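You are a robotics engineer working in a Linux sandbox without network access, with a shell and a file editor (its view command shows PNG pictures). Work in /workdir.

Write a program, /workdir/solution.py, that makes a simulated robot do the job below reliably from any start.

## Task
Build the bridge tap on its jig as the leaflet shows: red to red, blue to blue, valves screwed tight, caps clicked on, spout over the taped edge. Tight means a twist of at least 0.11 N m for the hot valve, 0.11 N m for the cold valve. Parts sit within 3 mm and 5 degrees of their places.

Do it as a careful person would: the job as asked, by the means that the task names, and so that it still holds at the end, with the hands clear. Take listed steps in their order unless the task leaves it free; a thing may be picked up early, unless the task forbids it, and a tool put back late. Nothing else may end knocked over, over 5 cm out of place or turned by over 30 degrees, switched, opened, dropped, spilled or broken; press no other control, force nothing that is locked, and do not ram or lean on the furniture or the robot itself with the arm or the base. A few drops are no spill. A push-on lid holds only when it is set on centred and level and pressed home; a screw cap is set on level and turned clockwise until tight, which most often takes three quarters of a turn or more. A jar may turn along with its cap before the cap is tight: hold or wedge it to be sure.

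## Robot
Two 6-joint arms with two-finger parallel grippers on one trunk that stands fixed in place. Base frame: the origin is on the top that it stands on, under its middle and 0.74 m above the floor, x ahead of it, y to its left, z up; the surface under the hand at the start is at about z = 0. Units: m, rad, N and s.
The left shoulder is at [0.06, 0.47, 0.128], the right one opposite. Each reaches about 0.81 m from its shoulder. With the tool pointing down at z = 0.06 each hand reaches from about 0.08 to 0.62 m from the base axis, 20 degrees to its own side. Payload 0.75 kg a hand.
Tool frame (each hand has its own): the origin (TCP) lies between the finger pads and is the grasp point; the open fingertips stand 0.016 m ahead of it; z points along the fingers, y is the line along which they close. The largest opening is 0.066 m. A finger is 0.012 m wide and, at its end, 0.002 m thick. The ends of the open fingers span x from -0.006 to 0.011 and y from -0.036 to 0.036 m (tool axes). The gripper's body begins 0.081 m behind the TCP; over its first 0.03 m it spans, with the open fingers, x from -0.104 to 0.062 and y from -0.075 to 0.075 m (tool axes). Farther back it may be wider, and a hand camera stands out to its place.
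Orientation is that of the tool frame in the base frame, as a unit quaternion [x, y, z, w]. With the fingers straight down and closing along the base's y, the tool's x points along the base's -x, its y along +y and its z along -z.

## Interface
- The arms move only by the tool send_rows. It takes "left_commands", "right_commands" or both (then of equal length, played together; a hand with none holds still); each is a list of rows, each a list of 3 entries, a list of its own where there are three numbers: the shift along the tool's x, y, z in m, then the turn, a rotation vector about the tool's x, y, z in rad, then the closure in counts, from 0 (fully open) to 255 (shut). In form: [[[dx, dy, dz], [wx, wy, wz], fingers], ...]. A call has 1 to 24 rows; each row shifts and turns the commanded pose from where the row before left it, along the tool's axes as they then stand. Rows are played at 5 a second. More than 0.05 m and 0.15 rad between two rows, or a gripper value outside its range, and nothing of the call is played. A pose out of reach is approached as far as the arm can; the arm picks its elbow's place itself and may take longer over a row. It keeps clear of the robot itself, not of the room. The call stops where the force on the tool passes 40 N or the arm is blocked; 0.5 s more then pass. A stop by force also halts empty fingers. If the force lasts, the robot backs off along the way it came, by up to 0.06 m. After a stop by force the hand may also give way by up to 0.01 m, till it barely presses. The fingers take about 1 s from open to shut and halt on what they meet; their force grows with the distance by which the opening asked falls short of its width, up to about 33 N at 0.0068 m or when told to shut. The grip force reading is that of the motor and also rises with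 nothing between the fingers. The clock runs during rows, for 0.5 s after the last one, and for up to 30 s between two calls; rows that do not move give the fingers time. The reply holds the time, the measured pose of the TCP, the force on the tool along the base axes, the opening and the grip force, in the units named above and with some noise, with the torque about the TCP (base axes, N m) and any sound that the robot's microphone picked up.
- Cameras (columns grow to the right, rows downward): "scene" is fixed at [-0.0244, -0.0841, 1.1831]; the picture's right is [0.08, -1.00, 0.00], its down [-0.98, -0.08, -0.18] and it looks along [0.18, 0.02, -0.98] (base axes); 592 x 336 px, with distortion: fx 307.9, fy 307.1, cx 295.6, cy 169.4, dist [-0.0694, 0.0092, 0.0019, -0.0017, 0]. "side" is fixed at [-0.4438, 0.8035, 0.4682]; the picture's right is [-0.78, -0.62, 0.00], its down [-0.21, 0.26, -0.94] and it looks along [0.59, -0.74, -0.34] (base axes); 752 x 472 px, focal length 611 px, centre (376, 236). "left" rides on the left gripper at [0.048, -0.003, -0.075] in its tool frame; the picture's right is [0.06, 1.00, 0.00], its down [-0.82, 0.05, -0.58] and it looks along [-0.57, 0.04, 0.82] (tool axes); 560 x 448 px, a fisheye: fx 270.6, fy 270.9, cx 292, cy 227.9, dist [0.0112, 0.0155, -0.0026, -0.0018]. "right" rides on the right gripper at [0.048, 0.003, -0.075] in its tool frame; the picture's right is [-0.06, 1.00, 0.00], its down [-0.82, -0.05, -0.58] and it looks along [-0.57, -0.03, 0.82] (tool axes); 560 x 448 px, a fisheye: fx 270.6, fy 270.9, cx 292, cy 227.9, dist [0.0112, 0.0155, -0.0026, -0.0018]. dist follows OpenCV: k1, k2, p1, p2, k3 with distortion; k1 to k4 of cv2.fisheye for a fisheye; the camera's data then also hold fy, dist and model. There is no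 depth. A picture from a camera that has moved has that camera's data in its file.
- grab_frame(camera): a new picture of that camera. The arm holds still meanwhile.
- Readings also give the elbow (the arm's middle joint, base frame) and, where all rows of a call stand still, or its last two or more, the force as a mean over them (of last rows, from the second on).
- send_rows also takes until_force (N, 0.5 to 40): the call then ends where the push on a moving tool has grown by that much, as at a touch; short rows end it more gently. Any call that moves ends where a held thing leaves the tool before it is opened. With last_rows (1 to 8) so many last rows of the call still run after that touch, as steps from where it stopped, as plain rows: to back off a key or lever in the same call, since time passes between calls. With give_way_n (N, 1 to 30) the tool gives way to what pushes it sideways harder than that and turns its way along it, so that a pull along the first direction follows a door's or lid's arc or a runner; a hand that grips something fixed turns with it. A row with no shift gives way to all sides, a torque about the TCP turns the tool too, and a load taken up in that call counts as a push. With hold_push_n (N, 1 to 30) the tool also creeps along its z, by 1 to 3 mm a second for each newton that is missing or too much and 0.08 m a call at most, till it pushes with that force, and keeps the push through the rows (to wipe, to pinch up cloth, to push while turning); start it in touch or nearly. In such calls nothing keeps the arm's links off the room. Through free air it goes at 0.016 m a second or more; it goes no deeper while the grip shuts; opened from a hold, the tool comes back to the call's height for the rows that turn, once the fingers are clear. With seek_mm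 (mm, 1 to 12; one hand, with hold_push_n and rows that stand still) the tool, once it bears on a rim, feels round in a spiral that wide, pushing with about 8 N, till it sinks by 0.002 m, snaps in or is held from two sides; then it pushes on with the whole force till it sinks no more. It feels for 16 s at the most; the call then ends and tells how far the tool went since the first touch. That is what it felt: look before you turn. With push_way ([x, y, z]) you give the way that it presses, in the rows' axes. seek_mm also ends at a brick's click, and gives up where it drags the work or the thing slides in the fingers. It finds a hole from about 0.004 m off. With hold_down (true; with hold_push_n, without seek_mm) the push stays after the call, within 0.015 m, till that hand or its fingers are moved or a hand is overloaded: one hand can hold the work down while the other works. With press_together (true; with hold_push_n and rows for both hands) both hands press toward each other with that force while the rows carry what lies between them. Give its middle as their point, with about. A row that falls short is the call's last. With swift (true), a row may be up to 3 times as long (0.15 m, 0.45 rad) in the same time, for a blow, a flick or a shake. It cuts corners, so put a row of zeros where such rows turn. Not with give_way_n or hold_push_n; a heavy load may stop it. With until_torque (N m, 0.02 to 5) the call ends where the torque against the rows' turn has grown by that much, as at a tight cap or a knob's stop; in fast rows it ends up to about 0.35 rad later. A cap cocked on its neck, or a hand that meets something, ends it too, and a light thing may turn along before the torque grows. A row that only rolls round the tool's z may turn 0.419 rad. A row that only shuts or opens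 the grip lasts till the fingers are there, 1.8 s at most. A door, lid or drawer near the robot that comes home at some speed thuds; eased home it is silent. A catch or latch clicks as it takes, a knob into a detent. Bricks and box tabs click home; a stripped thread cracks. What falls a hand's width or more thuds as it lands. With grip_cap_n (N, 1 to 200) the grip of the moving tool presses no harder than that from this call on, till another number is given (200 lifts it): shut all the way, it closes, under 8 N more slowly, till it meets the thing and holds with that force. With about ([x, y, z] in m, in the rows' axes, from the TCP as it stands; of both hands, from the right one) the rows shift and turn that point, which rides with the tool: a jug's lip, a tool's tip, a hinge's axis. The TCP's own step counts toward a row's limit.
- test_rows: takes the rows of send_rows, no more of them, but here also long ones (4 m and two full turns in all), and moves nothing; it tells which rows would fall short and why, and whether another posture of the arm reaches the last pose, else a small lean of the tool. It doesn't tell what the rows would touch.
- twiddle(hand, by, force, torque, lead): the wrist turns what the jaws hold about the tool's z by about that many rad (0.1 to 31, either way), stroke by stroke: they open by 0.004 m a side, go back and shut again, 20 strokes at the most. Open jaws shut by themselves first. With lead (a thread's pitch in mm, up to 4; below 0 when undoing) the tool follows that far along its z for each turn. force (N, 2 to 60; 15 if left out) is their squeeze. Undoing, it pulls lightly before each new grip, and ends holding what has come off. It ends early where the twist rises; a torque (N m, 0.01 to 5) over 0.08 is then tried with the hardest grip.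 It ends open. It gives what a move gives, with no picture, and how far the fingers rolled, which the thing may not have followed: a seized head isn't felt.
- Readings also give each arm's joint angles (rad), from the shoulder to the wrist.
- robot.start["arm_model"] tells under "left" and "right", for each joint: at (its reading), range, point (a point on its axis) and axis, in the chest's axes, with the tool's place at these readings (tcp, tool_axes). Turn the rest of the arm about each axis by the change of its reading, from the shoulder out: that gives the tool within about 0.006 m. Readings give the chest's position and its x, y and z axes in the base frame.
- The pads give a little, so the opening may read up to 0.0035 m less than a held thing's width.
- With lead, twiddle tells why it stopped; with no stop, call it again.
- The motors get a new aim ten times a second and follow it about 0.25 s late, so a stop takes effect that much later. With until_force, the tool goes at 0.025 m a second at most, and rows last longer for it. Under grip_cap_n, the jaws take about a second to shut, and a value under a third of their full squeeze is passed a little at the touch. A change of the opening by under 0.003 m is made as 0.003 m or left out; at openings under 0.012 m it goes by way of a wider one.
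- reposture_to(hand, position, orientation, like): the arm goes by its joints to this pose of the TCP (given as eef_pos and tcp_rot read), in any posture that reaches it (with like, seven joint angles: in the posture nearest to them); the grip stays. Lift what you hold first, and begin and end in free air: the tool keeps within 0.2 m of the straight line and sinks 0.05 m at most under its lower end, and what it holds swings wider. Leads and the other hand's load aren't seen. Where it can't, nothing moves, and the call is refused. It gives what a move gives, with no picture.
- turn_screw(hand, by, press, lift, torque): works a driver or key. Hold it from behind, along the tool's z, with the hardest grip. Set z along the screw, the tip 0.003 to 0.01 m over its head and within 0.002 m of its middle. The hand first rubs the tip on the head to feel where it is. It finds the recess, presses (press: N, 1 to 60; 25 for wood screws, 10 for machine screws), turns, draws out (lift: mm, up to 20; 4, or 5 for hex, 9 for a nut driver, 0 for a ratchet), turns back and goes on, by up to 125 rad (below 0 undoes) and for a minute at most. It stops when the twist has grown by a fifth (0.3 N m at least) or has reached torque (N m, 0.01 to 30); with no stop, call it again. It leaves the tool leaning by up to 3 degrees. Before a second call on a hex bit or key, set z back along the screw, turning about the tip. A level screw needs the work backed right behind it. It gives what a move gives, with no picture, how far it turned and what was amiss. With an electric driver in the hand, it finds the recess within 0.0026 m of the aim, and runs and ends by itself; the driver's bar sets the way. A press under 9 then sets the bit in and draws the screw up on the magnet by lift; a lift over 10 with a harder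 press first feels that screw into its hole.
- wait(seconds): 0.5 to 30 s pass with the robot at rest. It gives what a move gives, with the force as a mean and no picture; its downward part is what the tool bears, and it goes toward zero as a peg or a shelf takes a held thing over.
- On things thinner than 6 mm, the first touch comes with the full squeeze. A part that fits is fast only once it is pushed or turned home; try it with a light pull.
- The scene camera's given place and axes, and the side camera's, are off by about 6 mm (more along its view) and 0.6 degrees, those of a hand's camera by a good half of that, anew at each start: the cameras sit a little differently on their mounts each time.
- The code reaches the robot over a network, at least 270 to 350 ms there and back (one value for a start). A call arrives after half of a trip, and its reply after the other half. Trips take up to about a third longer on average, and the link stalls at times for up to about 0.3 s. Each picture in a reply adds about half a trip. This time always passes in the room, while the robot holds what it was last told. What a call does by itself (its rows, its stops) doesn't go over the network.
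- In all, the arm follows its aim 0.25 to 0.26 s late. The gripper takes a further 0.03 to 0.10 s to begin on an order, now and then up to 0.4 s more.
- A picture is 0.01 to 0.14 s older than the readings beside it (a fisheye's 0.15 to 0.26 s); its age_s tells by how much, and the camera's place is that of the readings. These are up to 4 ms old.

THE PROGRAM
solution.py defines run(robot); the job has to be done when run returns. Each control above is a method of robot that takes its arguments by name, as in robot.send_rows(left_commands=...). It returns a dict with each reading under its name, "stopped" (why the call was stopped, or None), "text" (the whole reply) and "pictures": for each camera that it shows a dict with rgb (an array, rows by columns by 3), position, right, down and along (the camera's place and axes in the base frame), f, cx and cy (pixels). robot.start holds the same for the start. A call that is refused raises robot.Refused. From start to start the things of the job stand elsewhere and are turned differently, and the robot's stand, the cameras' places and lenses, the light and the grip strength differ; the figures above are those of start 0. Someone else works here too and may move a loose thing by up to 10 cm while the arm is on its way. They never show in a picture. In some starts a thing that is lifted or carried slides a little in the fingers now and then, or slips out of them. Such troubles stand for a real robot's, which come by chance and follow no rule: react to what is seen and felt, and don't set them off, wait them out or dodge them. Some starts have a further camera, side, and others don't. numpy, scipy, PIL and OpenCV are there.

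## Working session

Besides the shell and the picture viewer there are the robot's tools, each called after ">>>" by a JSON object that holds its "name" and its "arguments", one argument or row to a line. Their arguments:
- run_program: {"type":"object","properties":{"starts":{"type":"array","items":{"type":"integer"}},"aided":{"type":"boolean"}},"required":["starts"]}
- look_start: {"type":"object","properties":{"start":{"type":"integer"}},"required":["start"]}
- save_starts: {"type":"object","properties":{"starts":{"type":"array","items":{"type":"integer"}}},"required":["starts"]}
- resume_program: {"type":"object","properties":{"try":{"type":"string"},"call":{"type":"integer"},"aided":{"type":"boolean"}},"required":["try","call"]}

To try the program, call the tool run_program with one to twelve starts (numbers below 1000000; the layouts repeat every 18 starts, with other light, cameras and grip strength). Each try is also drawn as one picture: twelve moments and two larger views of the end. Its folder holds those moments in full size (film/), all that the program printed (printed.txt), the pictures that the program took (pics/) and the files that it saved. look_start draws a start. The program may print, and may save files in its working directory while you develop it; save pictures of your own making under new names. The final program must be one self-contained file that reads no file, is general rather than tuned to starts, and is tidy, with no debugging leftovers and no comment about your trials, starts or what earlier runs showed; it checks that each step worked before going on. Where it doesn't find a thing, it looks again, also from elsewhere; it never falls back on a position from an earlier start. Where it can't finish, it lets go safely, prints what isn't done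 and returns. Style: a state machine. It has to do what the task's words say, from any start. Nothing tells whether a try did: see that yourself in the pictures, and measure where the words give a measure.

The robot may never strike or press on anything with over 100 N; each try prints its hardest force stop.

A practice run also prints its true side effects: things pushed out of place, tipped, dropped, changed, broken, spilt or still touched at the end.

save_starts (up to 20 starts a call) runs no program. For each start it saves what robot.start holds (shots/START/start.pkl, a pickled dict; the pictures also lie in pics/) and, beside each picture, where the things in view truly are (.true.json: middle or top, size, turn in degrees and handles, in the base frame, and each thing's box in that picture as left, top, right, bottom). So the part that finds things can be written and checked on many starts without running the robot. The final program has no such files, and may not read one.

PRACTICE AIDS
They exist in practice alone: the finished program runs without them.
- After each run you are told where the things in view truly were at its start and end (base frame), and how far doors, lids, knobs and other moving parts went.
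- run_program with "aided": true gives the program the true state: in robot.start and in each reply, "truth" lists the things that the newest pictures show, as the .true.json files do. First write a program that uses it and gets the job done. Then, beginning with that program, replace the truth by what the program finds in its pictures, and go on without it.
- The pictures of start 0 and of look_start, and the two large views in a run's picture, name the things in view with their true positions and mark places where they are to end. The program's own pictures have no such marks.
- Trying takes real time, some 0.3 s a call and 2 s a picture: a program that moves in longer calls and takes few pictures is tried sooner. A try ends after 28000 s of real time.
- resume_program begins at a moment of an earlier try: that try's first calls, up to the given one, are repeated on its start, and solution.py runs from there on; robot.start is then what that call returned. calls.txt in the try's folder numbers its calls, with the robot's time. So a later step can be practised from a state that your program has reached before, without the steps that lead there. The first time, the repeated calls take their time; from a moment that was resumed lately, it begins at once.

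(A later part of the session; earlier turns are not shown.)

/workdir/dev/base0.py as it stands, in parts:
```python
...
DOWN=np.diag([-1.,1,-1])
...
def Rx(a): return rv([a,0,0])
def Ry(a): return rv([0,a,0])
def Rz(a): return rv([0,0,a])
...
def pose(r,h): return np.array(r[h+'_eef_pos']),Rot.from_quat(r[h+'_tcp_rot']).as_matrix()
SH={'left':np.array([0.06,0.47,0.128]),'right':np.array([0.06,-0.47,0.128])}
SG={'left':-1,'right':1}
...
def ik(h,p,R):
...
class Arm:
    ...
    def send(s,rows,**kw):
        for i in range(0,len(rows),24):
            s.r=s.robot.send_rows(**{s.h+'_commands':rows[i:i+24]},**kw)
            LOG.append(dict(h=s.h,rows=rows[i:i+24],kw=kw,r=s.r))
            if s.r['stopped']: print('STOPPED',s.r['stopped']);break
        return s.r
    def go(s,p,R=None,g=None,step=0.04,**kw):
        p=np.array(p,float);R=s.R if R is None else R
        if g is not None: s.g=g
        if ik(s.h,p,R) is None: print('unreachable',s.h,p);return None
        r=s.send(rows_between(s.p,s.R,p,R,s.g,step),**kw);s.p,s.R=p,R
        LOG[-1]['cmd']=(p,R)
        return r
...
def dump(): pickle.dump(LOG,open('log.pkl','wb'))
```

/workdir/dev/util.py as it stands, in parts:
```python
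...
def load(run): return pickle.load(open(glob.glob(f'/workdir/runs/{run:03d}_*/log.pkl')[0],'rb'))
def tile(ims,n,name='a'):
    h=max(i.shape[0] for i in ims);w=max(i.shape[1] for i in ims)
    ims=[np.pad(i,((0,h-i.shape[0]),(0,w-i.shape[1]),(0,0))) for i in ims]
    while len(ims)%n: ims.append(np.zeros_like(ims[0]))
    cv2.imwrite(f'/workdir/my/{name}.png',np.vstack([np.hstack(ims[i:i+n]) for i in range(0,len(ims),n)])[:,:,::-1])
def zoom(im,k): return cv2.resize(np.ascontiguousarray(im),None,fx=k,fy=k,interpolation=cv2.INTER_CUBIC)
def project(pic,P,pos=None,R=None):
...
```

View /workdir/my/a.png

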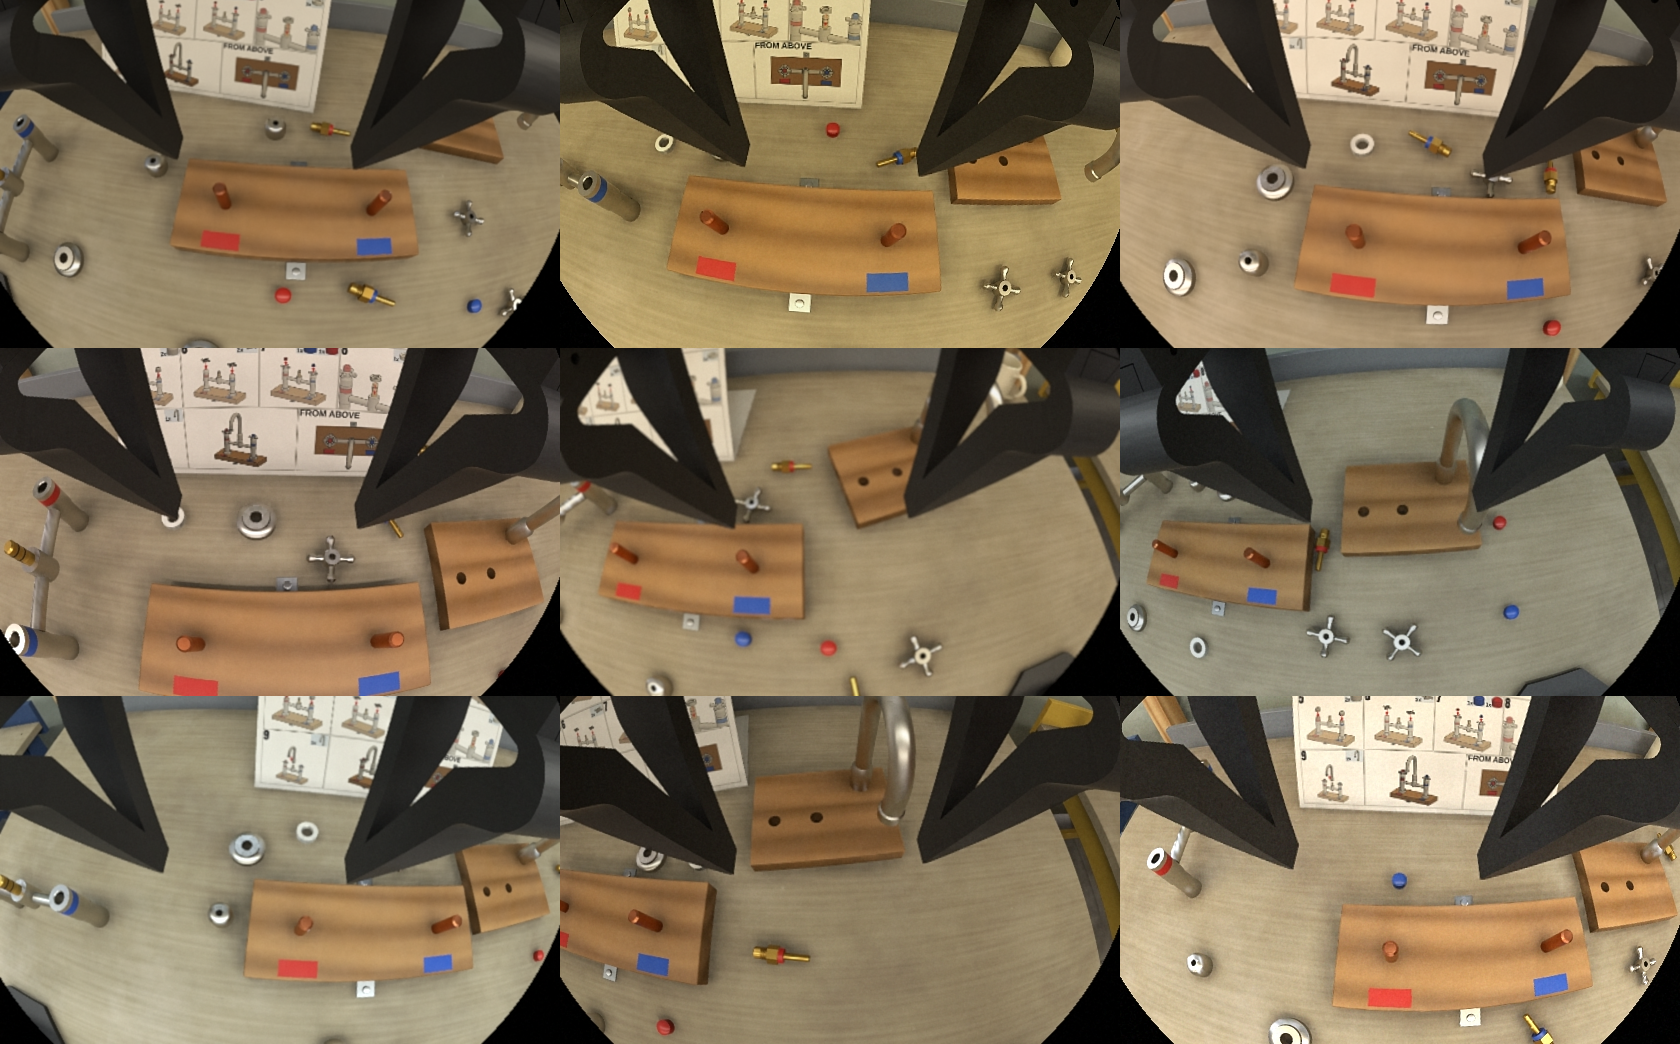

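```bash
cd /workdir; cat dev/base0.py > solution.py; sed -n '/^def project/,$p' dev/util.py >> solution.py; cat >> solution.py <<'E'
def run(robot):
    L=Arm(robot,'left');A=Arm(robot,'right')
    rng=np.random.default_rng(int(robot.start['left_eef_pos'][0]*1e4))
    J=np.array([[0.3+a,0.06+b,0.03] for a in(-0.05,0.05) for b in(-0.13,0,0.13)])
    for arm,other in ((L,A),(A,L)):
        sg=-SG[arm.h]
        other.go([other.p[0],other.p[1],0.3]);other.go([0.3,-sg*0.5,0.32],DOWN)
        arm.pic('scene',tag='scene')
        pic=robot.start['pictures'][arm.h];p0,R0=pose(robot.start,arm.h)
        cp=R0.T@(pic['position']-p0);cR=R0.T@np.array([pic['right'],pic['down'],pic['along']]).T
        poses=[]
        while len(poses)<34:
            p=np.array([rng.uniform(0.12,0.36),rng.uniform(-0.2,0.32),rng.uniform(0.1,0.3)])
            if p[2]<0.2 and (p[1]>0.2 or p[1]<-0.1): continue
            az=np.arctan2(p[1]-SH[arm.h][1],p[0]-0.06)
            R=Rz(az)@Ry(-rng.uniform(-0.1,0.8)*(rng.random()<0.7))@Rx(rng.normal()*0.15)@DOWN@Rz(rng.uniform(-1.7,1.7))
            if ik(arm.h,p,R) is None or ik(arm.h,p*[1,1,0]+[0,0,0.24],R) is None: continue
            u=project(pic,J,p+R@cp,R@cR)
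            ok=(np.hypot(u[:,0]-290,u[:,1]-228)<260)&(u[:,1]>5)&((u[:,1]<190)|((abs(u[:,0]-290)<100)&(u[:,1]<350)))
            if ok.sum()<6: continue
            poses.append((p,R))
        poses.sort(key=lambda a:ik(arm.h,*a)[5])
        for p,R in poses:
            if min(p[2],arm.p[2])<0.2:
                arm.go([arm.p[0],arm.p[1],max(arm.p[2],0.24)]);arm.go([p[0],p[1],max(p[2],0.24)],R)
            arm.go(p,R);arm.pic(tag='jig')
        arm.go([arm.p[0],arm.p[1],max(arm.p[2],0.24)])
        for g in (0,60,120,180,220,255):
            arm.g=g;arm.send([[[0,0,0],[0,0,0],g]]*3);arm.pic(tag='finger')
        arm.g=0
        arm.go([0.27,sg*0.2,0.3],DOWN)
    dump()
E
```

```text
(no output)
```

>>> {"name": "run_program", "arguments": {
  "starts": [2,5,12,16],
  "aided": true
}}

```text
start 2: the program ran to its end; ended at 270 s after 222 calls; force stops 0; side effects: none; picture: runs/005_start2/film.png
truly, at the start (base frame, m): tap body middle [0.299, 0.418, 0.061], turned 7.0 degrees; base flange middle [0.149, 0.098, 0.008], turned 16.0 degrees; valve shroud middle [0.393, 0.205, 0.012], turned -146.0 degrees; cross handle middle [0.328, -0.259, 0.008], turned 163.0 degrees; base flange middle [0.228, 0.306, 0.008], turned 111.0 degrees; valve shroud middle [0.473, 0.037, 0.012], turned -166.0 degrees; cross handle middle [0.181, -0.323, 0.008], turned 11.0 degrees; bearing ring middle [0.053, -0.069, 0.005], turned 114.0 degrees; swan-neck spout middle [0.482, -0.342, 0.116], turned -100.0 degrees; hot valve middle [0.476, -0.048, 0.01], turned -101.0 degrees; red index cap middle [0.238, 0.014, 0.007], turned -167.0 degrees; cold valve middle [0.236, -0.092, 0.01], turned -114.0 degrees; blue index cap middle [0.2, -0.246, 0.007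], turned -78.0 degrees; parts board middle [0.51, -0.291, 0.025], turned -100.0 degrees; leaflet middle [0.637, 0.172, 0.133], turned -98.0 degrees
truly, at the end (base frame, m): tap body middle [0.299, 0.418, 0.061], turned 7.0 degrees; base flange middle [0.149, 0.098, 0.008], turned 16.0 degrees; valve shroud middle [0.393, 0.205, 0.012], turned -146.0 degrees; cross handle middle [0.328, -0.259, 0.008], turned 163.0 degrees; base flange middle [0.228, 0.306, 0.008], turned 111.0 degrees; valve shroud middle [0.473, 0.037, 0.012], turned -166.0 degrees; cross handle middle [0.181, -0.323, 0.008], turned 11.0 degrees; bearing ring middle [0.053, -0.069, 0.005], turned 114.0 degrees; swan-neck spout middle [0.482, -0.342, 0.116], turned -100.0 degrees; hot valve middle [0.476, -0.048, 0.01], turned -101.0 degrees; red index cap middle [0.238, 0.014, 0.007], turned -167.0 degrees; cold valve middle [0.236, -0.092, 0.01], turned -114.0 degrees; blue index cap middle [0.2, -0.246, 0.007], turned -78.0 degrees; parts board middle [0.51, -0.291, 0.025], turned -100.0 degrees

start 5: the program ran to its end; ended at 246 s after 206 calls; force stops 0; side effects: none; picture: runs/005_start5/film.png
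truly, at the start (base frame, m): tap body middle [0.495, 0.411, 0.061], turned 6.0 degrees; base flange middle [0.169, 0.021, 0.008], turned -9.0 degrees; valve shroud middle [0.119, 0.168, 0.012], turned -61.0 degrees; cross handle middle [0.285, -0.265, 0.008], turned -92.0 degrees; base flange middle [0.232, 0.2, 0.008], turned 26.0 degrees; valve shroud middle [0.295, 0.341, 0.012], turned 160.0 degrees; cross handle middle [0.076, -0.196, 0.008], turned -154.0 degrees; bearing ring middle [0.198, 0.092, 0.005], turned -53.0 degrees; swan-neck spout middle [0.395, -0.336, 0.116], turned -94.0 degrees; hot valve middle [0.478, -0.44, 0.01], turned 14.0 degrees; red index cap middle [0.199, -0.288, 0.007], turned 0.0 degrees; cold valve middle [0.237, -0.08, 0.01], turned 32.0 degrees; blue index cap middle [0.442, 0.084, 0.007], turned -135.0 degrees; parts board middle [0.416, -0.282, 0.025], turned -93.0 degrees; leaflet middle [0.654, 0.035, 0.133], turned -92.0 degrees
truly, at the end (base frame, m): tap body middle [0.495, 0.411, 0.061], turned 6.0 degrees; base flange middle [0.169, 0.021, 0.008], turned -9.0 degrees; valve shroud middle [0.119, 0.168, 0.012], turned -61.0 degrees; cross handle middle [0.285, -0.265, 0.008], turned -92.0 degrees; base flange middle [0.232, 0.2, 0.008], turned 26.0 degrees; valve shroud middle [0.295, 0.341, 0.012], turned 160.0 degrees; cross handle middle [0.076, -0.196, 0.008], turned -154.0 degrees; bearing ring middle [0.198, 0.092, 0.005], turned -53.0 degrees; swan-neck spout middle [0.395, -0.336, 0.116], turned -94.0 degrees; hot valve middle [0.478, -0.44, 0.01], turned 14.0 degrees; red index cap middle [0.199, -0.288, 0.007], turned 0.0 degrees; cold valve middle [0.237, -0.08, 0.01], turned 32.0 degrees; blue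 index cap middle [0.442, 0.084, 0.007], turned -135.0 degrees; parts board middle [0.416, -0.282, 0.025], turned -93.0 degrees

start 12: the program ran to its end; ended at 241 s after 210 calls; force stops 0; side effects: none; picture: runs/005_start12/film.png
truly, at the start (base frame, m): tap body middle [0.49, 0.089, 0.061], turned -83.0 degrees; base flange middle [0.137, 0.164, 0.008], turned -68.0 degrees; valve shroud middle [0.202, -0.094, 0.012], turned -16.0 degrees; cross handle middle [0.214, -0.413, 0.008], turned -97.0 degrees; base flange middle [0.335, 0.305, 0.008], turned -103.0 degrees; valve shroud middle [0.148, -0.011, 0.012], turned -102.0 degrees; cross handle middle [0.01, -0.168, 0.008], turned 36.0 degrees; bearing ring middle [0.305, 0.234, 0.005], turned 148.0 degrees; swan-neck spout middle [0.476, -0.374, 0.116], turned -61.0 degrees; hot valve middle [0.457, -0.129, 0.01], turned 103.0 degrees; red index cap middle [0.228, -0.244, 0.007], turned 127.0 degrees; cold valve middle [0.307, -0.206, 0.01], turned -36.0 degrees; blue index cap middle [0.168, -0.248, 0.007], turned -18.0 degrees; parts board middle [0.465, -0.317, 0.025], turned -61.0 degrees
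truly, at the end (base frame, m): tap body middle [0.49, 0.089, 0.061], turned -83.0 degrees; base flange middle [0.137, 0.164, 0.008], turned -68.0 degrees; valve shroud middle [0.202, -0.094, 0.012], turned -16.0 degrees; cross handle middle [0.214, -0.413, 0.008], turned -97.0 degrees; base flange middle [0.335, 0.305, 0.008], turned -103.0 degrees; valve shroud middle [0.148, -0.011, 0.012], turned -102.0 degrees; cross handle middle [0.01, -0.168, 0.008], turned 36.0 degrees; bearing ring middle [0.305, 0.234, 0.005], turned 148.0 degrees; swan-neck spout middle [0.476, -0.374, 0.116], turned -61.0 degrees; hot valve middle [0.457, -0.129, 0.01], turned 103.0 degrees; red index cap middle [0.228, -0.244, 0.007], turned 127.0 degrees; cold valve middle [0.307, -0.206, 0.01], turned -36.0 degrees; blue index cap middle [0.168, -0.248, 0.007], turned -18.0 degrees; parts board middle [0.465, -0.317, 0.025], turned -61.0 degrees

start 16: the program ran to its end; ended at 227 s after 188 calls; force stops 0; side effects: none; picture: runs/005_start16/film.png
truly, at the start (base frame, m): tap body middle [0.432, 0.278, 0.061], turned 128.0 degrees; base flange middle [0.478, 0.028, 0.008], turned 125.0 degrees; valve shroud middle [0.133, -0.125, 0.012], turned 127.0 degrees; cross handle middle [0.242, -0.272, 0.008], turned -128.0 degrees; base flange middle [0.215, 0.188, 0.008], turned 25.0 degrees; valve shroud middle [0.49, 0.109, 0.012], turned -147.0 degrees; cross handle middle [0.248, -0.178, 0.008], turned 80.0 degrees; bearing ring middle [0.201, 0.027, 0.005], turned -43.0 degrees; swan-neck spout middle [0.412, -0.345, 0.116], turned -90.0 degrees; hot valve middle [0.368, -0.164, 0.01], turned 174.0 degrees; red index cap middle [0.395, -0.423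, 0.007], turned 58.0 degrees; cold valve middle [0.506, -0.075, 0.01], turned -79.0 degrees; blue index cap middle [0.264, -0.417, 0.007], turned 61.0 degrees; parts board middle [0.43, -0.29, 0.025], turned -90.0 degrees; leaflet middle [0.65, 0.172, 0.133], turned -93.0 degrees
truly, at the end (base frame, m): tap body middle [0.432, 0.278, 0.061], turned 128.0 degrees; base flange middle [0.478, 0.028, 0.008], turned 125.0 degrees; valve shroud middle [0.133, -0.125, 0.012], turned 127.0 degrees; cross handle middle [0.242, -0.272, 0.008], turned -128.0 degrees; base flange middle [0.215, 0.188, 0.008], turned 25.0 degrees; valve shroud middle [0.49, 0.109, 0.012], turned -147.0 degrees; cross handle middle [0.248, -0.178, 0.008], turned 80.0 degrees; bearing ring middle [0.201, 0.027, 0.005], turned -43.0 degrees; swan-neck spout middle [0.412, -0.345, 0.116], turned -90.0 degrees; hot valve middle [0.368, -0.164, 0.01], turned 174.0 degrees; red index cap middle [0.395, -0.423, 0.007], turned 58.0 degrees; cold valve middle [0.506, -0.075, 0.01], turned -79.0 degrees; blue index cap middle [0.264, -0.417, 0.007], turned 61.0 degrees; parts board middle [0.43, -0.29, 0.025], turned -90.0 degrees
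```

```bash
cd /workdir/dev; cat >> util.py <<'E'
def loadrun(run,s): return pickle.load(open(f'/workdir/runs/{run:03d}_start{s}/log.pkl','rb'))
def plane_view(pic,O,ex,ey,w,h,res,pos=None,R=None,grid=0.01):
    a,b=np.meshgrid((np.arange(w)-w/2)*res,(np.arange(h)-h/2)*res)
    P=np.array(O)+a.reshape(-1,1)*np.array(ex)+b.reshape(-1,1)*np.array(ey)
    u=project(pic,P,pos,R).reshape(h,w,2).astype(np.float32)
    im=cv2.remap(pic['rgb'],u[...,0],u[...,1],cv2.INTER_CUBIC)
    if grid:
        for k in range(-40,41):
            x=int(round(w/2+k*grid/res));y=int(round(h/2+k*grid/res));c=(0,255,0) if k%5==0 else (0,120,255)
            if 0<=x<w: im[::(2 if k%5==0 else 6),x]=c
            if 0<=y<h: im[y,::(2 if k%5==0 else 6)]=c
    return im
E
python3 - <<'E'
from util import *
d=pickle.load(open('../shots/13/start.pkl','rb'))
d2=pickle.load(open('../shots/11/start.pkl','rb'))
P=[l for l in loadrun(5,12) if l.get('tag')=='finger']
tile([plane_view(d['pictures']['scene'],[0.3,0.03,0.03],[0,-1,0],[-1,0,0],800,400,0.0005),plane_view(d2['pictures']['scene'],[0.3,0.03,0.03],[0,-1,0],[-1,0,0],800,400,0.0005)],2)
tile([(255*(l['pic']['rgb']/255.)**0.6).astype(np.uint8) for l in (P[0],P[2],P[5])],3,'b')
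print([l['r']['left_grip_width'] for l in P[:6]],[l['r']['left_gripper_force'] for l in P[:6]])
E
```

```text
[0.066, 0.05, 0.035, 0.019, 0.01, 0.0] [0.1, 0.1, 0.0, 0.0, 0.1, 17.6]
```

View /workdir/my/a.png

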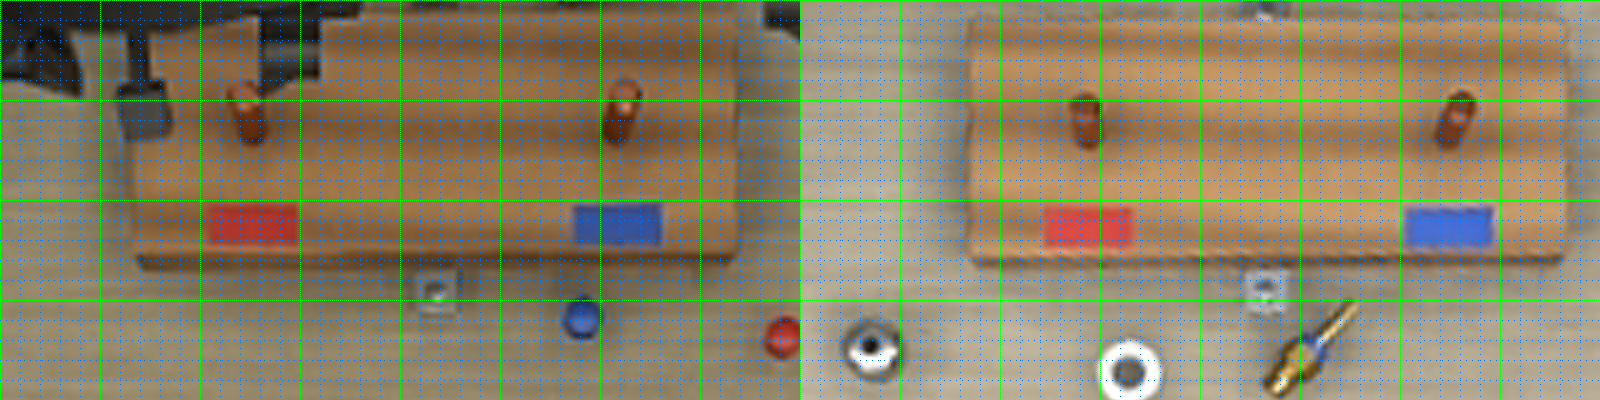

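View /workdir/my/b.png

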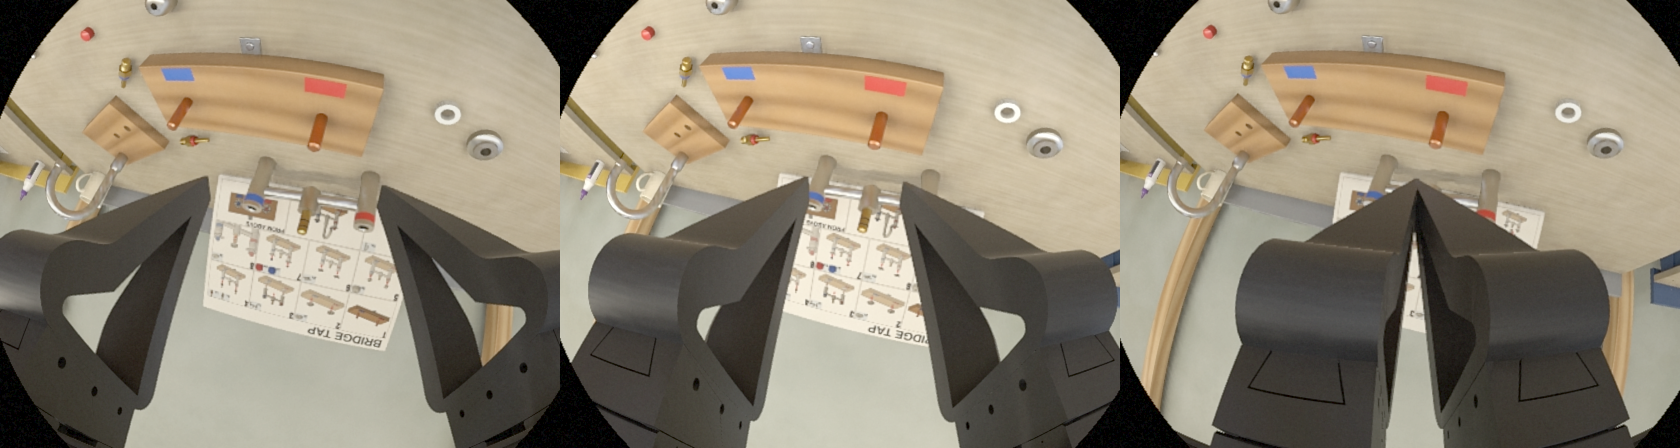

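```bash
mkdir -p /workdir/src; cd /workdir/src; cat > a_geometry.py <<'E'
import cv2
import numpy as np
from scipy.spatial.transform import Rotation

MM = 0.001
DEG = np.pi / 180
UP = np.array([0.0, 0.0, 1.0])


# ---------------------------------------------------------------- rigid motions

def turn(vector):
    return cv2.Rodrigues(np.asarray(vector, float))[0]


def turn_vector(rotation):
    return Rotation.from_matrix(rotation).as_rotvec()


def frame(place=(0, 0, 0), rotation=None):
    pose = np.eye(4)
    pose[:3, 3] = place
    if rotation is not None:
        pose[:3, :3] = rotation
    return pose


def shift(x=0.0, y=0.0, z=0.0):
    return frame((x, y, z))


def about_x(angle):
    return frame(rotation=turn((angle, 0, 0)))


def about_y(angle):
    return frame(rotation=turn((0, angle, 0)))


def about_z(angle):
    return frame(rotation=turn((0, 0, angle)))


def inverse(pose):
    return frame(-pose[:3, :3].T @ pose[:3, 3], pose[:3, :3].T)


def apply(pose, points):
    return np.asarray(points, float) @ pose[:3, :3].T + pose[:3, 3]


def nudge(twist):
    """The pose of a twist: three shifts, then a rotation vector."""
    return frame(twist[:3], turn(twist[3:]))


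def twist_of(pose):
    return np.concatenate([pose[:3, 3], turn_vector(pose[:3, :3])])


def carry(pose):
    """The matrix that rewrites a twist from a pose's own frame into its parent's."""
    rotation = pose[:3, :3]
    matrix = np.zeros((6, 6))
    matrix[:3, :3] = matrix[3:, 3:] = rotation
    matrix[:3, 3:] = np.cross(pose[:3, 3], rotation.T).T
    return matrix


def spread(shifts, turns):
    """A covariance from standard deviations in mm and degrees."""
    return np.diag(np.concatenate([np.ones(3) * shifts * MM, np.ones(3) * turns * DEG]) ** 2)


def unit(vector):
    vector = np.asarray(vector, float)
    return vector / np.maximum(np.linalg.norm(vector, axis=-1, keepdims=True), 1e-12)


def length(vector):
    return float(np.linalg.norm(vector))


def wrap(angle, period=2 * np.pi):
    return (angle + period / 2) % period - period / 2


def angle_between(a, b):
    return float(np.arccos(np.clip(unit(a) @ unit(b), -1, 1)))


def heading(pose):
    return float(np.arctan2(pose[1, 0], pose[0, 0]))
E
cat > b_shapes.py <<'E'


# ---------------------------------------------------------------- solids and their visible edges

GAP = 0.15 * MM


class Lathe:
    """A solid of revolution. Its outline runs from the foot outward and up, as (radius, height, edge weight) in mm."""

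    def __init__(self, outline, pose=None, pitch=2.0, side=1.0):
        outline = np.array(outline, float)
        self.pose = np.eye(4) if pose is None else pose
        self.side = side
        radius, height = outline[:, 0] * MM, outline[:, 1] * MM
        self.r, self.z, self.dr, self.dz = radius[:-1], height[:-1], np.diff(radius), np.diff(height)
        self.normal = unit(np.stack([self.dz, -self.dr], 1))
        padded = np.vstack([self.normal[:1], self.normal, self.normal[-1:]])
        corner = unit(padded[:-1] + padded[1:])
        rims = []
        for i in np.nonzero(outline[:, 2])[0]:
            count = max(12, 4 * int(1.5 * outline[i, 0] / pitch + 0.37))
            angle = (np.arange(count) + 0.5) * 2 * np.pi / count
            out = np.stack([np.cos(angle), np.sin(angle), 0 * angle], 1)
            rims.append(np.column_stack([out * radius[i] + UP * height[i], np.cross(UP, out),
                                         out * corner[i, 0] + UP * corner[i, 1], np.full(count, outline[i, 2])]))
        self.rims = np.vstack(rims) if rims else np.zeros((0, 10))
        counts = (np.hypot(self.dr, self.dz) / (pitch * MM) + 0.37).astype(int) * (self.dz > 1e-9)
        self.band = np.repeat(np.arange(len(counts)), counts)
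        self.along = np.concatenate([(np.arange(n) + 0.5) / max(n, 1) for n in counts])

    def edges(self, eye):
        """Rows of point, tangent, outward direction and weight: the rims, and the flanks as seen from the eye."""
        i = self.band
        r, z = self.r[i] + self.along * self.dr[i], self.z[i] + self.along * self.dz[i]
        nr, nz = self.normal[i].T
        cosine = (r - nz / nr * (eye[2] - z)) / max(np.hypot(eye[0], eye[1]), 1e-9)
        rows = [self.rims]
        for sign in (1, -1):
            angle = np.arctan2(eye[1], eye[0]) + sign * np.arccos(np.clip(cosine, -1, 1))
            c, s = np.cos(angle), np.sin(angle)
            rows.append(np.column_stack([r * c, r * s, z, -nz * c, -nz * s, nr, nr * c, nr * s, nz,
                                         self.side * (np.abs(cosine) < 0.95)]))
        return np.vstack(rows)

    def hides(self, points, eye):
        d = eye - points
        flat = np.abs(self.dz) < 1e-9
        dd, pd = (d[:, :2] ** 2).sum(1)[:, None], (points[:, :2] * d[:, :2]).sum(1)[:, None]
        pp = (points[:, :2] ** 2).sum(1)[:, None]
        pz, dz = points[:, 2:], np.where(np.abs(d[:, 2:]) < 1e-9, 1e-9, d[:, 2:])
        t = (self.z[flat] - pz) / dz
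        share = (np.sqrt(np.maximum(pp + 2 * pd * t + dd * t * t, 0)) - self.r[flat]) / self.dr[flat]
        hit = ((t > 0) & (t < 1) & (share >= 0) & (share <= 1)).any(1)
        slope = self.dr[~flat] / self.dz[~flat]
        r0, r1 = self.r[~flat] + slope * (pz - self.z[~flat]), slope * dz
        a, b, c = dd - r1 * r1 + 1e-15, pd - r0 * r1, pp - r0 * r0
        square = b * b - a * c
        for sign in (1, -1):
            t = (-b + sign * np.sqrt(np.maximum(square, 0))) / a
            share = (pz + t * dz - self.z[~flat]) / self.dz[~flat]
            hit |= ((square > 0) & (t > 0) & (t < 1) & (share >= 0) & (share <= 1)).any(1)
        return hit


class Prism:
    """A convex polygon (counter-clockwise, mm) drawn from one height to another; a flat one is a sticker."""

    def __init__(self, corners, low, high, pose=None, pitch=2.0, weights=(1, 1, 1)):
        self.pose = np.eye(4) if pose is None else pose
        a = np.column_stack([np.array(corners, float) * MM, np.zeros(len(corners))])
        b = np.roll(a, -1, 0)
        out = unit(np.cross(b - a, UP))
        foot, top = UP * low * MM, UP * high * MM
        self.normals = np.vstack([out, UP, -UP])
        self.limits = np.concatenate([(out * a).sum(1), [high * MM, -low * MM]])
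        rows = []
        for i in range(len(a)):
            for start, end, way, weight in ((a[i] + foot, b[i] + foot, out[i] - UP, weights[0]),
                                            (a[i] + foot, a[i] + top, out[i] + out[i - 1], weights[1]),
                                            (a[i] + top, b[i] + top, out[i] + UP, weights[2])):
                count = int(length(end - start) / (pitch * MM) + 0.37) if weight else 0
                for k in range(count):
                    rows.append([*(start + (end - start) * (k + 0.5) / count), *unit(end - start), *unit(way), weight])
        self.rows = np.array(rows).reshape(-1, 10)

    def edges(self, eye):
        return self.rows.copy()

    def hides(self, points, eye):
        rate = (eye - points) @ self.normals.T + 1e-15
        t = (self.limits - points @ self.normals.T) / rate
        return np.where(rate < 0, t, 0).max(1).clip(0) < np.where(rate > 0, t, 1).min(1).clip(None, 1) - 1e-9


def rectangle(x, y, wide, deep):
    return [(x - wide / 2, y - deep / 2), (x + wide / 2, y - deep / 2), (x + wide / 2, y + deep / 2),
            (x - wide / 2, y + deep / 2)]


class Shape:
    """Solids that move as one."""

    def __init__(self, solids):
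        self.solids = [(solid, solid.pose, inverse(solid.pose)) for solid in solids]

    def joined(self, other, pose):
        both = Shape([])
        both.solids = self.solids + [(solid, pose @ place, back @ inverse(pose)) for solid, place, back in other.solids]
        return both

    def edges(self, eye):
        parts = []
        for solid, place, back in self.solids:
            rows = solid.edges(apply(back, eye))
            rows[:, :9] = (rows[:, :9].reshape(-1, 3) @ place[:3, :3].T).reshape(-1, 9)
            rows[:, :3] += place[:3, 3]
            parts.append(rows)
        return np.vstack(parts)

    def hides(self, points, eye):
        hidden = np.zeros(len(points), bool)
        for solid, _, back in self.solids:
            hidden[~hidden] = solid.hides(apply(back, points[~hidden]), apply(back, eye))
        return hidden

    def visible_edges(self, eye):
        rows = self.edges(eye)
        rows = rows[rows[:, 9] > 0]
        return rows[~self.hides(rows[:, :3] + GAP * rows[:, 6:9], eye)]
E
cat > d_vision.py <<'E'


# ---------------------------------------------------------------- pictures, and fitting shapes to them

EDGE_FLOOR = 0.018
DIRECTIONS = 8


class View:
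    """One picture with its lens."""

    def __init__(self, picture):
        self.rgb = np.ascontiguousarray(picture["rgb"])
        self.height, self.width = self.rgb.shape[:2]
        self.focal = np.array([picture["f"], picture.get("fy", picture["f"])], float)
        self.centre = np.array([picture["cx"], picture["cy"]], float)
        self.fisheye = picture.get("model") == "fisheye"
        self.dist = np.array(picture.get("dist", np.zeros(5)), float)
        axes = np.array([picture["right"], picture["down"], picture["along"]], float).T
        self.told = frame(picture["position"], Rotation.from_matrix(axes).as_matrix())
        self.pose = self.told
        red, green, blue = cv2.split(np.log(cv2.GaussianBlur(self.rgb.astype(np.float32), (0, 0), 0.7) + 14))
        self.tones = cv2.merge([(red + 2 * green + blue) / 4, 1.2 * (red - green), 0.8 * (green - blue)])
        rows, columns = np.mgrid[:self.height, :self.width]
        self.usable = (np.minimum(rows, self.height - 1 - rows) > 2) & (np.minimum(columns, self.width - 1 - columns) > 2)
        if self.fisheye:
            self.usable &= np.hypot(columns - self.centre[0], rows - self.centre[1]) < 285
        self._responses = None

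    def project(self, points):
        """Pixels of points in the camera's frame."""
        k = self.dist
        if self.fisheye:
            r = np.maximum(np.hypot(points[..., 0], points[..., 1]), 1e-12)
            t = np.arctan2(r, points[..., 2])
            tt = t * t
            plane = points[..., :2] * (t * (1 + tt * (k[0] + tt * (k[1] + tt * (k[2] + tt * k[3])))) / r)[..., None]
        else:
            x, y = np.moveaxis(points[..., :2] / np.maximum(points[..., 2:], 1e-3), -1, 0)
            rr = np.minimum(x * x + y * y, 3)
            gain = 1 + rr * (k[0] + rr * (k[1] + rr * k[4]))
            plane = np.stack([x * gain + 2 * k[2] * x * y + k[3] * (rr + 2 * x * x),
                              y * gain + 2 * k[3] * x * y + k[2] * (rr + 2 * y * y)], -1)
        return plane * self.focal + self.centre

    def ray(self, pixel):
        """The direction of a pixel in the camera's frame."""
        wanted = (np.asarray(pixel, float) - self.centre) / self.focal
        guess = wanted.copy()
        for _ in range(6):
            size = np.maximum(np.linalg.norm(guess, axis=-1, keepdims=True), 1e-9)
            way = np.concatenate([guess, size / np.tan(size) if self.fisheye else np.ones_like(size)], -1)
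            guess = guess + wanted - (self.project(way) - self.centre) / self.focal
        return unit(way)

    def sees(self, pixels):
        index = np.rint(pixels).astype(int)
        return self.usable[index[..., 1].clip(0, self.height - 1), index[..., 0].clip(0, self.width - 1)]

    def sample(self, image, pixels):
        pixels = pixels.astype(np.float32)
        return cv2.remap(image, pixels[..., 0], pixels[..., 1], cv2.INTER_LINEAR, borderMode=cv2.BORDER_REPLICATE)

    def responses(self):
        """How much each pixel looks like an edge, for each of a few directions."""
        if self._responses is None:
            gx, gy = (cv2.Scharr(self.tones, -1, *order, scale=1 / 32) for order in ((1, 0), (0, 1)))
            xx, xy, yy = (gx * gx).sum(2), (gx * gy).sum(2), (gy * gy).sum(2)
            angles = np.arange(DIRECTIONS) * np.pi / DIRECTIONS
            across = [np.sqrt(np.maximum(c * c * xx + 2 * c * s * xy + s * s * yy, 0))
                      for c, s in zip(np.cos(angles).tolist(), np.sin(angles).tolist())]
            self._responses = []
            for i in range(DIRECTIONS):
                clear = np.maximum(across[i] - across[(i + DIRECTIONS // 2) % DIRECTIONS], 0)
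                level = clear * clear / (clear * clear + (1.5 * EDGE_FLOOR) ** 2)
                self._responses.append(np.where(self.usable, level, np.float32(0.2)))
        return self._responses


class Contour:
    """The edge points of a shape that a view should show, with the shape at a pose in the camera's frame."""

    def __init__(self, view, shape, pose, screens=()):
        rows = shape.visible_edges(inverse(pose)[:3, 3])
        seen = apply(pose, rows[:, :3])
        pixels = view.project(seen)
        tangent = view.project(seen + 1e-4 * rows[:, 3:6] @ pose[:3, :3].T) - pixels
        scale = 1e-4 * view.focal[0] / np.linalg.norm(seen, axis=1)
        keep = view.sees(pixels) & (np.linalg.norm(tangent, axis=1) > 0.15 * scale)
        self.share = keep.sum() / max(len(keep), 1)
        for screen, place in screens:
            back = inverse(place)
            lifted = apply(back @ pose, rows[:, :3] + GAP * rows[:, 6:9])
            keep[keep] = ~screen.hides(lifted[keep], back[:3, 3])
        self.points, self.pixels, self.weights = rows[keep, :3], pixels[keep], rows[keep, 9]
        self.tangents = unit(tangent[keep])
        self.normals = self.tangents[:, ::-1] * [1, -1]

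    def nearest_edges(self, view, reach):
        """For each point, the offset of the likeliest edge across it and how clear that edge is (0 to 1)."""
        steps = np.arange(-np.ceil(reach) - 1.5, np.ceil(reach) + 1.75, 0.5)
        line = self.pixels[:, None] + steps[:, None] * self.normals[:, None]
        left, middle, right = (view.sample(view.tones, line + k * self.tangents[:, None]) for k in (-1, 0, 1))
        tones = (left + middle + right) / 3
        across = np.linalg.norm(tones[:, 2:] - tones[:, :-2], axis=2)
        along = np.linalg.norm(right - left, axis=2)[:, 1:-1] / 2
        before, here, after = across[:, :-2], across[:, 1:-1], across[:, 2:]
        offsets = steps[2:-2] + 0.25 * (before - after) / np.minimum(before - 2 * here + after, -1e-9)
        clear = np.maximum(here - along[:, 1:-1], 0)
        level = clear ** 2 / (clear ** 2 + EDGE_FLOOR ** 2) * (here >= before) * (here > after) * view.sees(line[:, 2:-2])
        offsets = np.where(level > 0, offsets, reach)
        best = (level * (clear + 1e-9) ** 0.25 * np.exp(-np.square(offsets / reach))).argmax(1)
        index = np.arange(len(best))
        return offsets[index, best], level[index, best]


class Fit:
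    """A shape's pose in the camera's frame, how well the edges agree (0 to 1), and what the picture alone fixes."""

    def __init__(self, pose, score=0.0, count=0, information=None, surprise=0.0):
        self.pose, self.score, self.count, self.surprise = pose, score, count, surprise
        self.information = np.zeros((6, 6)) if information is None else information


def fit_shape(view, shape, guess, doubt, start=None, reaches=(4, 2.5, 1.5, 1.2), screens=()):
    """Moves a shape onto the picture's edges; doubt is the covariance of the guess, in the shape's own frame."""
    pose = guess if start is None else start
    prior = np.linalg.inv(doubt)
    for reach in reaches:
        contour = Contour(view, shape, pose, screens)
        if len(contour.points) < 12:
            return Fit(pose)
        offsets, level = contour.nearest_edges(view, reach)
        seen = apply(pose, contour.points)
        slope = np.stack([((view.project(seen + 1e-5 * axis) - contour.pixels) * contour.normals).sum(1) / 1e-5
                          for axis in pose[:3, :3].T], 1)
        jacobian = np.hstack([slope, np.cross(contour.points, slope)])
        strayed = twist_of(inverse(guess) @ pose)
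        step = np.zeros(6)
        for width in (1.0, 0.6, 0.4, 0.4):
            error = offsets - jacobian @ step
            weights = contour.weights * level / (1 + np.square(error / (width * reach))) ** 2
            information = (jacobian.T * weights) @ jacobian
            step = np.linalg.solve(information + prior, (jacobian.T * weights) @ offsets - prior @ strayed)
        pose = pose @ nudge(step)
    agree = level * np.exp(-0.5 * np.square((offsets - jacobian @ step) / 0.7))
    strayed = twist_of(inverse(guess) @ pose)
    return Fit(pose, float(agree @ contour.weights / contour.weights.sum()), len(agree), information,
               float(np.sqrt(strayed @ prior @ strayed)))


def slide_shape(view, shape, pose, radius, peaks=1, screens=()):
    """Slides a shape's outline over the picture; gives the best scores, each with the pose swung to that place."""
    contour = Contour(view, shape, pose, screens)
    if len(contour.points) < 12:
        return []
    responses = view.responses()
    radius = int(radius)
    total = np.zeros((2 * radius + 1, 2 * radius + 1), np.float32)
    bins = np.rint(np.arctan2(contour.normals[:, 1], contour.normals[:, 0]) / np.pi * DIRECTIONS).astype(int) % DIRECTIONS
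    chosen = np.unique(np.linspace(0, len(bins) - 1, 160).astype(int))
    for i in chosen:
        x, y = np.rint(contour.pixels[i]).tolist()
        total += float(contour.weights[i]) * cv2.getRectSubPix(responses[bins[i]], total.shape, (x, y))
    total /= contour.weights[chosen].sum()
    middle = contour.pixels.mean(0)
    found = []
    for _ in range(peaks):
        y, x = np.unravel_index(total.argmax(), total.shape)
        old, new = view.ray(np.array([middle, middle + [x - radius, y - radius]]))
        found.append((float(total[y, x]), frame(rotation=turn(np.cross(old, new))) @ pose))
        total[max(y - 3, 0):y + 4, max(x - 3, 0):x + 4] = 0
    return found
E
cd ../dev; cat > lib.py <<'E'
import glob as _g
for _f in sorted(_g.glob('/workdir/src/[a-z]_*.py')):
    exec(compile(open(_f).read(),_f,'exec'),globals())
from util import *
import time
np.set_printoptions(precision=3,suppress=True,linewidth=200)
def overlay(view,items,k=3,box=None,gamma=0.8,pad=14):
    cs=[Contour(view,it[0],it[1],it[2] if len(it)>2 else ()) for it in items]
    if box is None:
        a=np.vstack([c.pixels for c in cs]+[np.zeros((0,2))])
        if not len(a): a=np.array([[280,200.]])
        box=[*(a.min(0)-pad).clip(0).astype(int),*(a.max(0)+pad).astype(int)]
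    x0,y0,x1,y1=box
    im=zoom((255*(view.rgb[y0:y1,x0:x1]/255.)**gamma).astype(np.uint8),k)
    for c in cs:
        for p in c.pixels:
            q=((p-[x0,y0]+0.5)*k-0.5)
            cv2.circle(im,(int(round(q[0])),int(round(q[1]))),1 if k>2 else 0,(0,255,0),-1)
    return im
def dark_mask(v):
    g=cv2.GaussianBlur(v.rgb,(0,0),1.5).astype(float);m=(g.max(2)<85)&(g.max(2)-g.min(2)<22)
    m=cv2.morphologyEx(m.astype(np.uint8),cv2.MORPH_OPEN,np.ones((7,7),np.uint8))
    n,lab=cv2.connectedComponents(m);keep=np.unique(lab[-60:][m[-60:]>0])
    m=np.isin(lab,keep)
    v.usable&=cv2.dilate(m.astype(np.uint8),np.ones((7,7),np.uint8))==0
E
cat > t_jig.py <<'E'
from lib import *
def jig(d):
    hgt,L,W,pr,ph,pc,tx,ty,tw,td,ex=d
    s=[Prism(rectangle(0,0,W,L),0,hgt,pitch=6,weights=(0.5,0.5,0.7))]
    for sg in(1,-1):
        s.append(Prism(rectangle(tx,sg*ty,td,tw),hgt,hgt+0.1,pitch=3,weights=(0,0,1.5)))
        s.append(Lathe([(0,hgt,0),(pr,hgt,1),(pr,ph-pc,0.3),(pr-pc,ph,0.3),(0,ph,0)],shift(ex*MM,sg*0.09),pitch=3))
    return Shape(s)
D0=[30,300,120,7,85,2,-47,90,44,20,0]
if __name__=='__main__':
  J=jig(D0);ims=[]
  for s in (12,):
    Lg=[l for l in loadrun(5,s) if 'pic' in l]
    v=View(Lg[0]['pic']);t0=time.time()
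    c=[]
    for yaw in np.arange(-20,21,2)*DEG: c+=slide_shape(v,J,inverse(v.pose)@shift(0.32,0.05)@about_z(yaw),40)
    sc,X=max(c,key=lambda a:a[0]);f=fit_shape(v,J,X,spread([30,30,30],[2,2,5]));print(sc,f.score,time.time()-t0,v.pose@f.pose)
    W=v.pose@f.pose;W=shift(W[0,3],W[1,3])@about_z(heading(W))
    ims.append(overlay(v,[(J,f.pose)],4))
    for l in Lg[1:16:3]:
        v=View(l['pic']);dark_mask(v);t0=time.time();c=[]
        for roll in np.arange(-6,7,2)*DEG:
            for dz in (-0.012,0,0.012): c+=slide_shape(v,J,about_z(roll)@shift(z=dz)@inverse(v.pose)@W,40)
        sc,X=max(c,key=lambda a:a[0]);f=fit_shape(v,J,X,spread(30,5),reaches=(8,6,4,3,2,1.5));print(sc,f.score,time.time()-t0)
        ims.append(overlay(v,[(J,f.pose)],2)[:450,:800])
  tile(ims,2)
E
python3 t_jig.py
```

```text
0.8069353103637695 0.8099321626645987 0.08119511604309082 [[ 1.    -0.001  0.001  0.339]
 [ 0.001  1.     0.019  0.001]
 [-0.001 -0.019  1.    -0.002]
 [ 0.     0.     0.     1.   ]]
0.7463667392730713 0.7380377096690648 0.07560920715332031
0.8454107642173767 0.7747481914456646 0.07877755165100098
0.8373957276344299 0.7633724528233283 0.07807540893554688
0.8718574643135071 0.7886412384874213 0.07652926445007324
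0.8038745522499084 0.7735563752813412 0.07759857177734375
```

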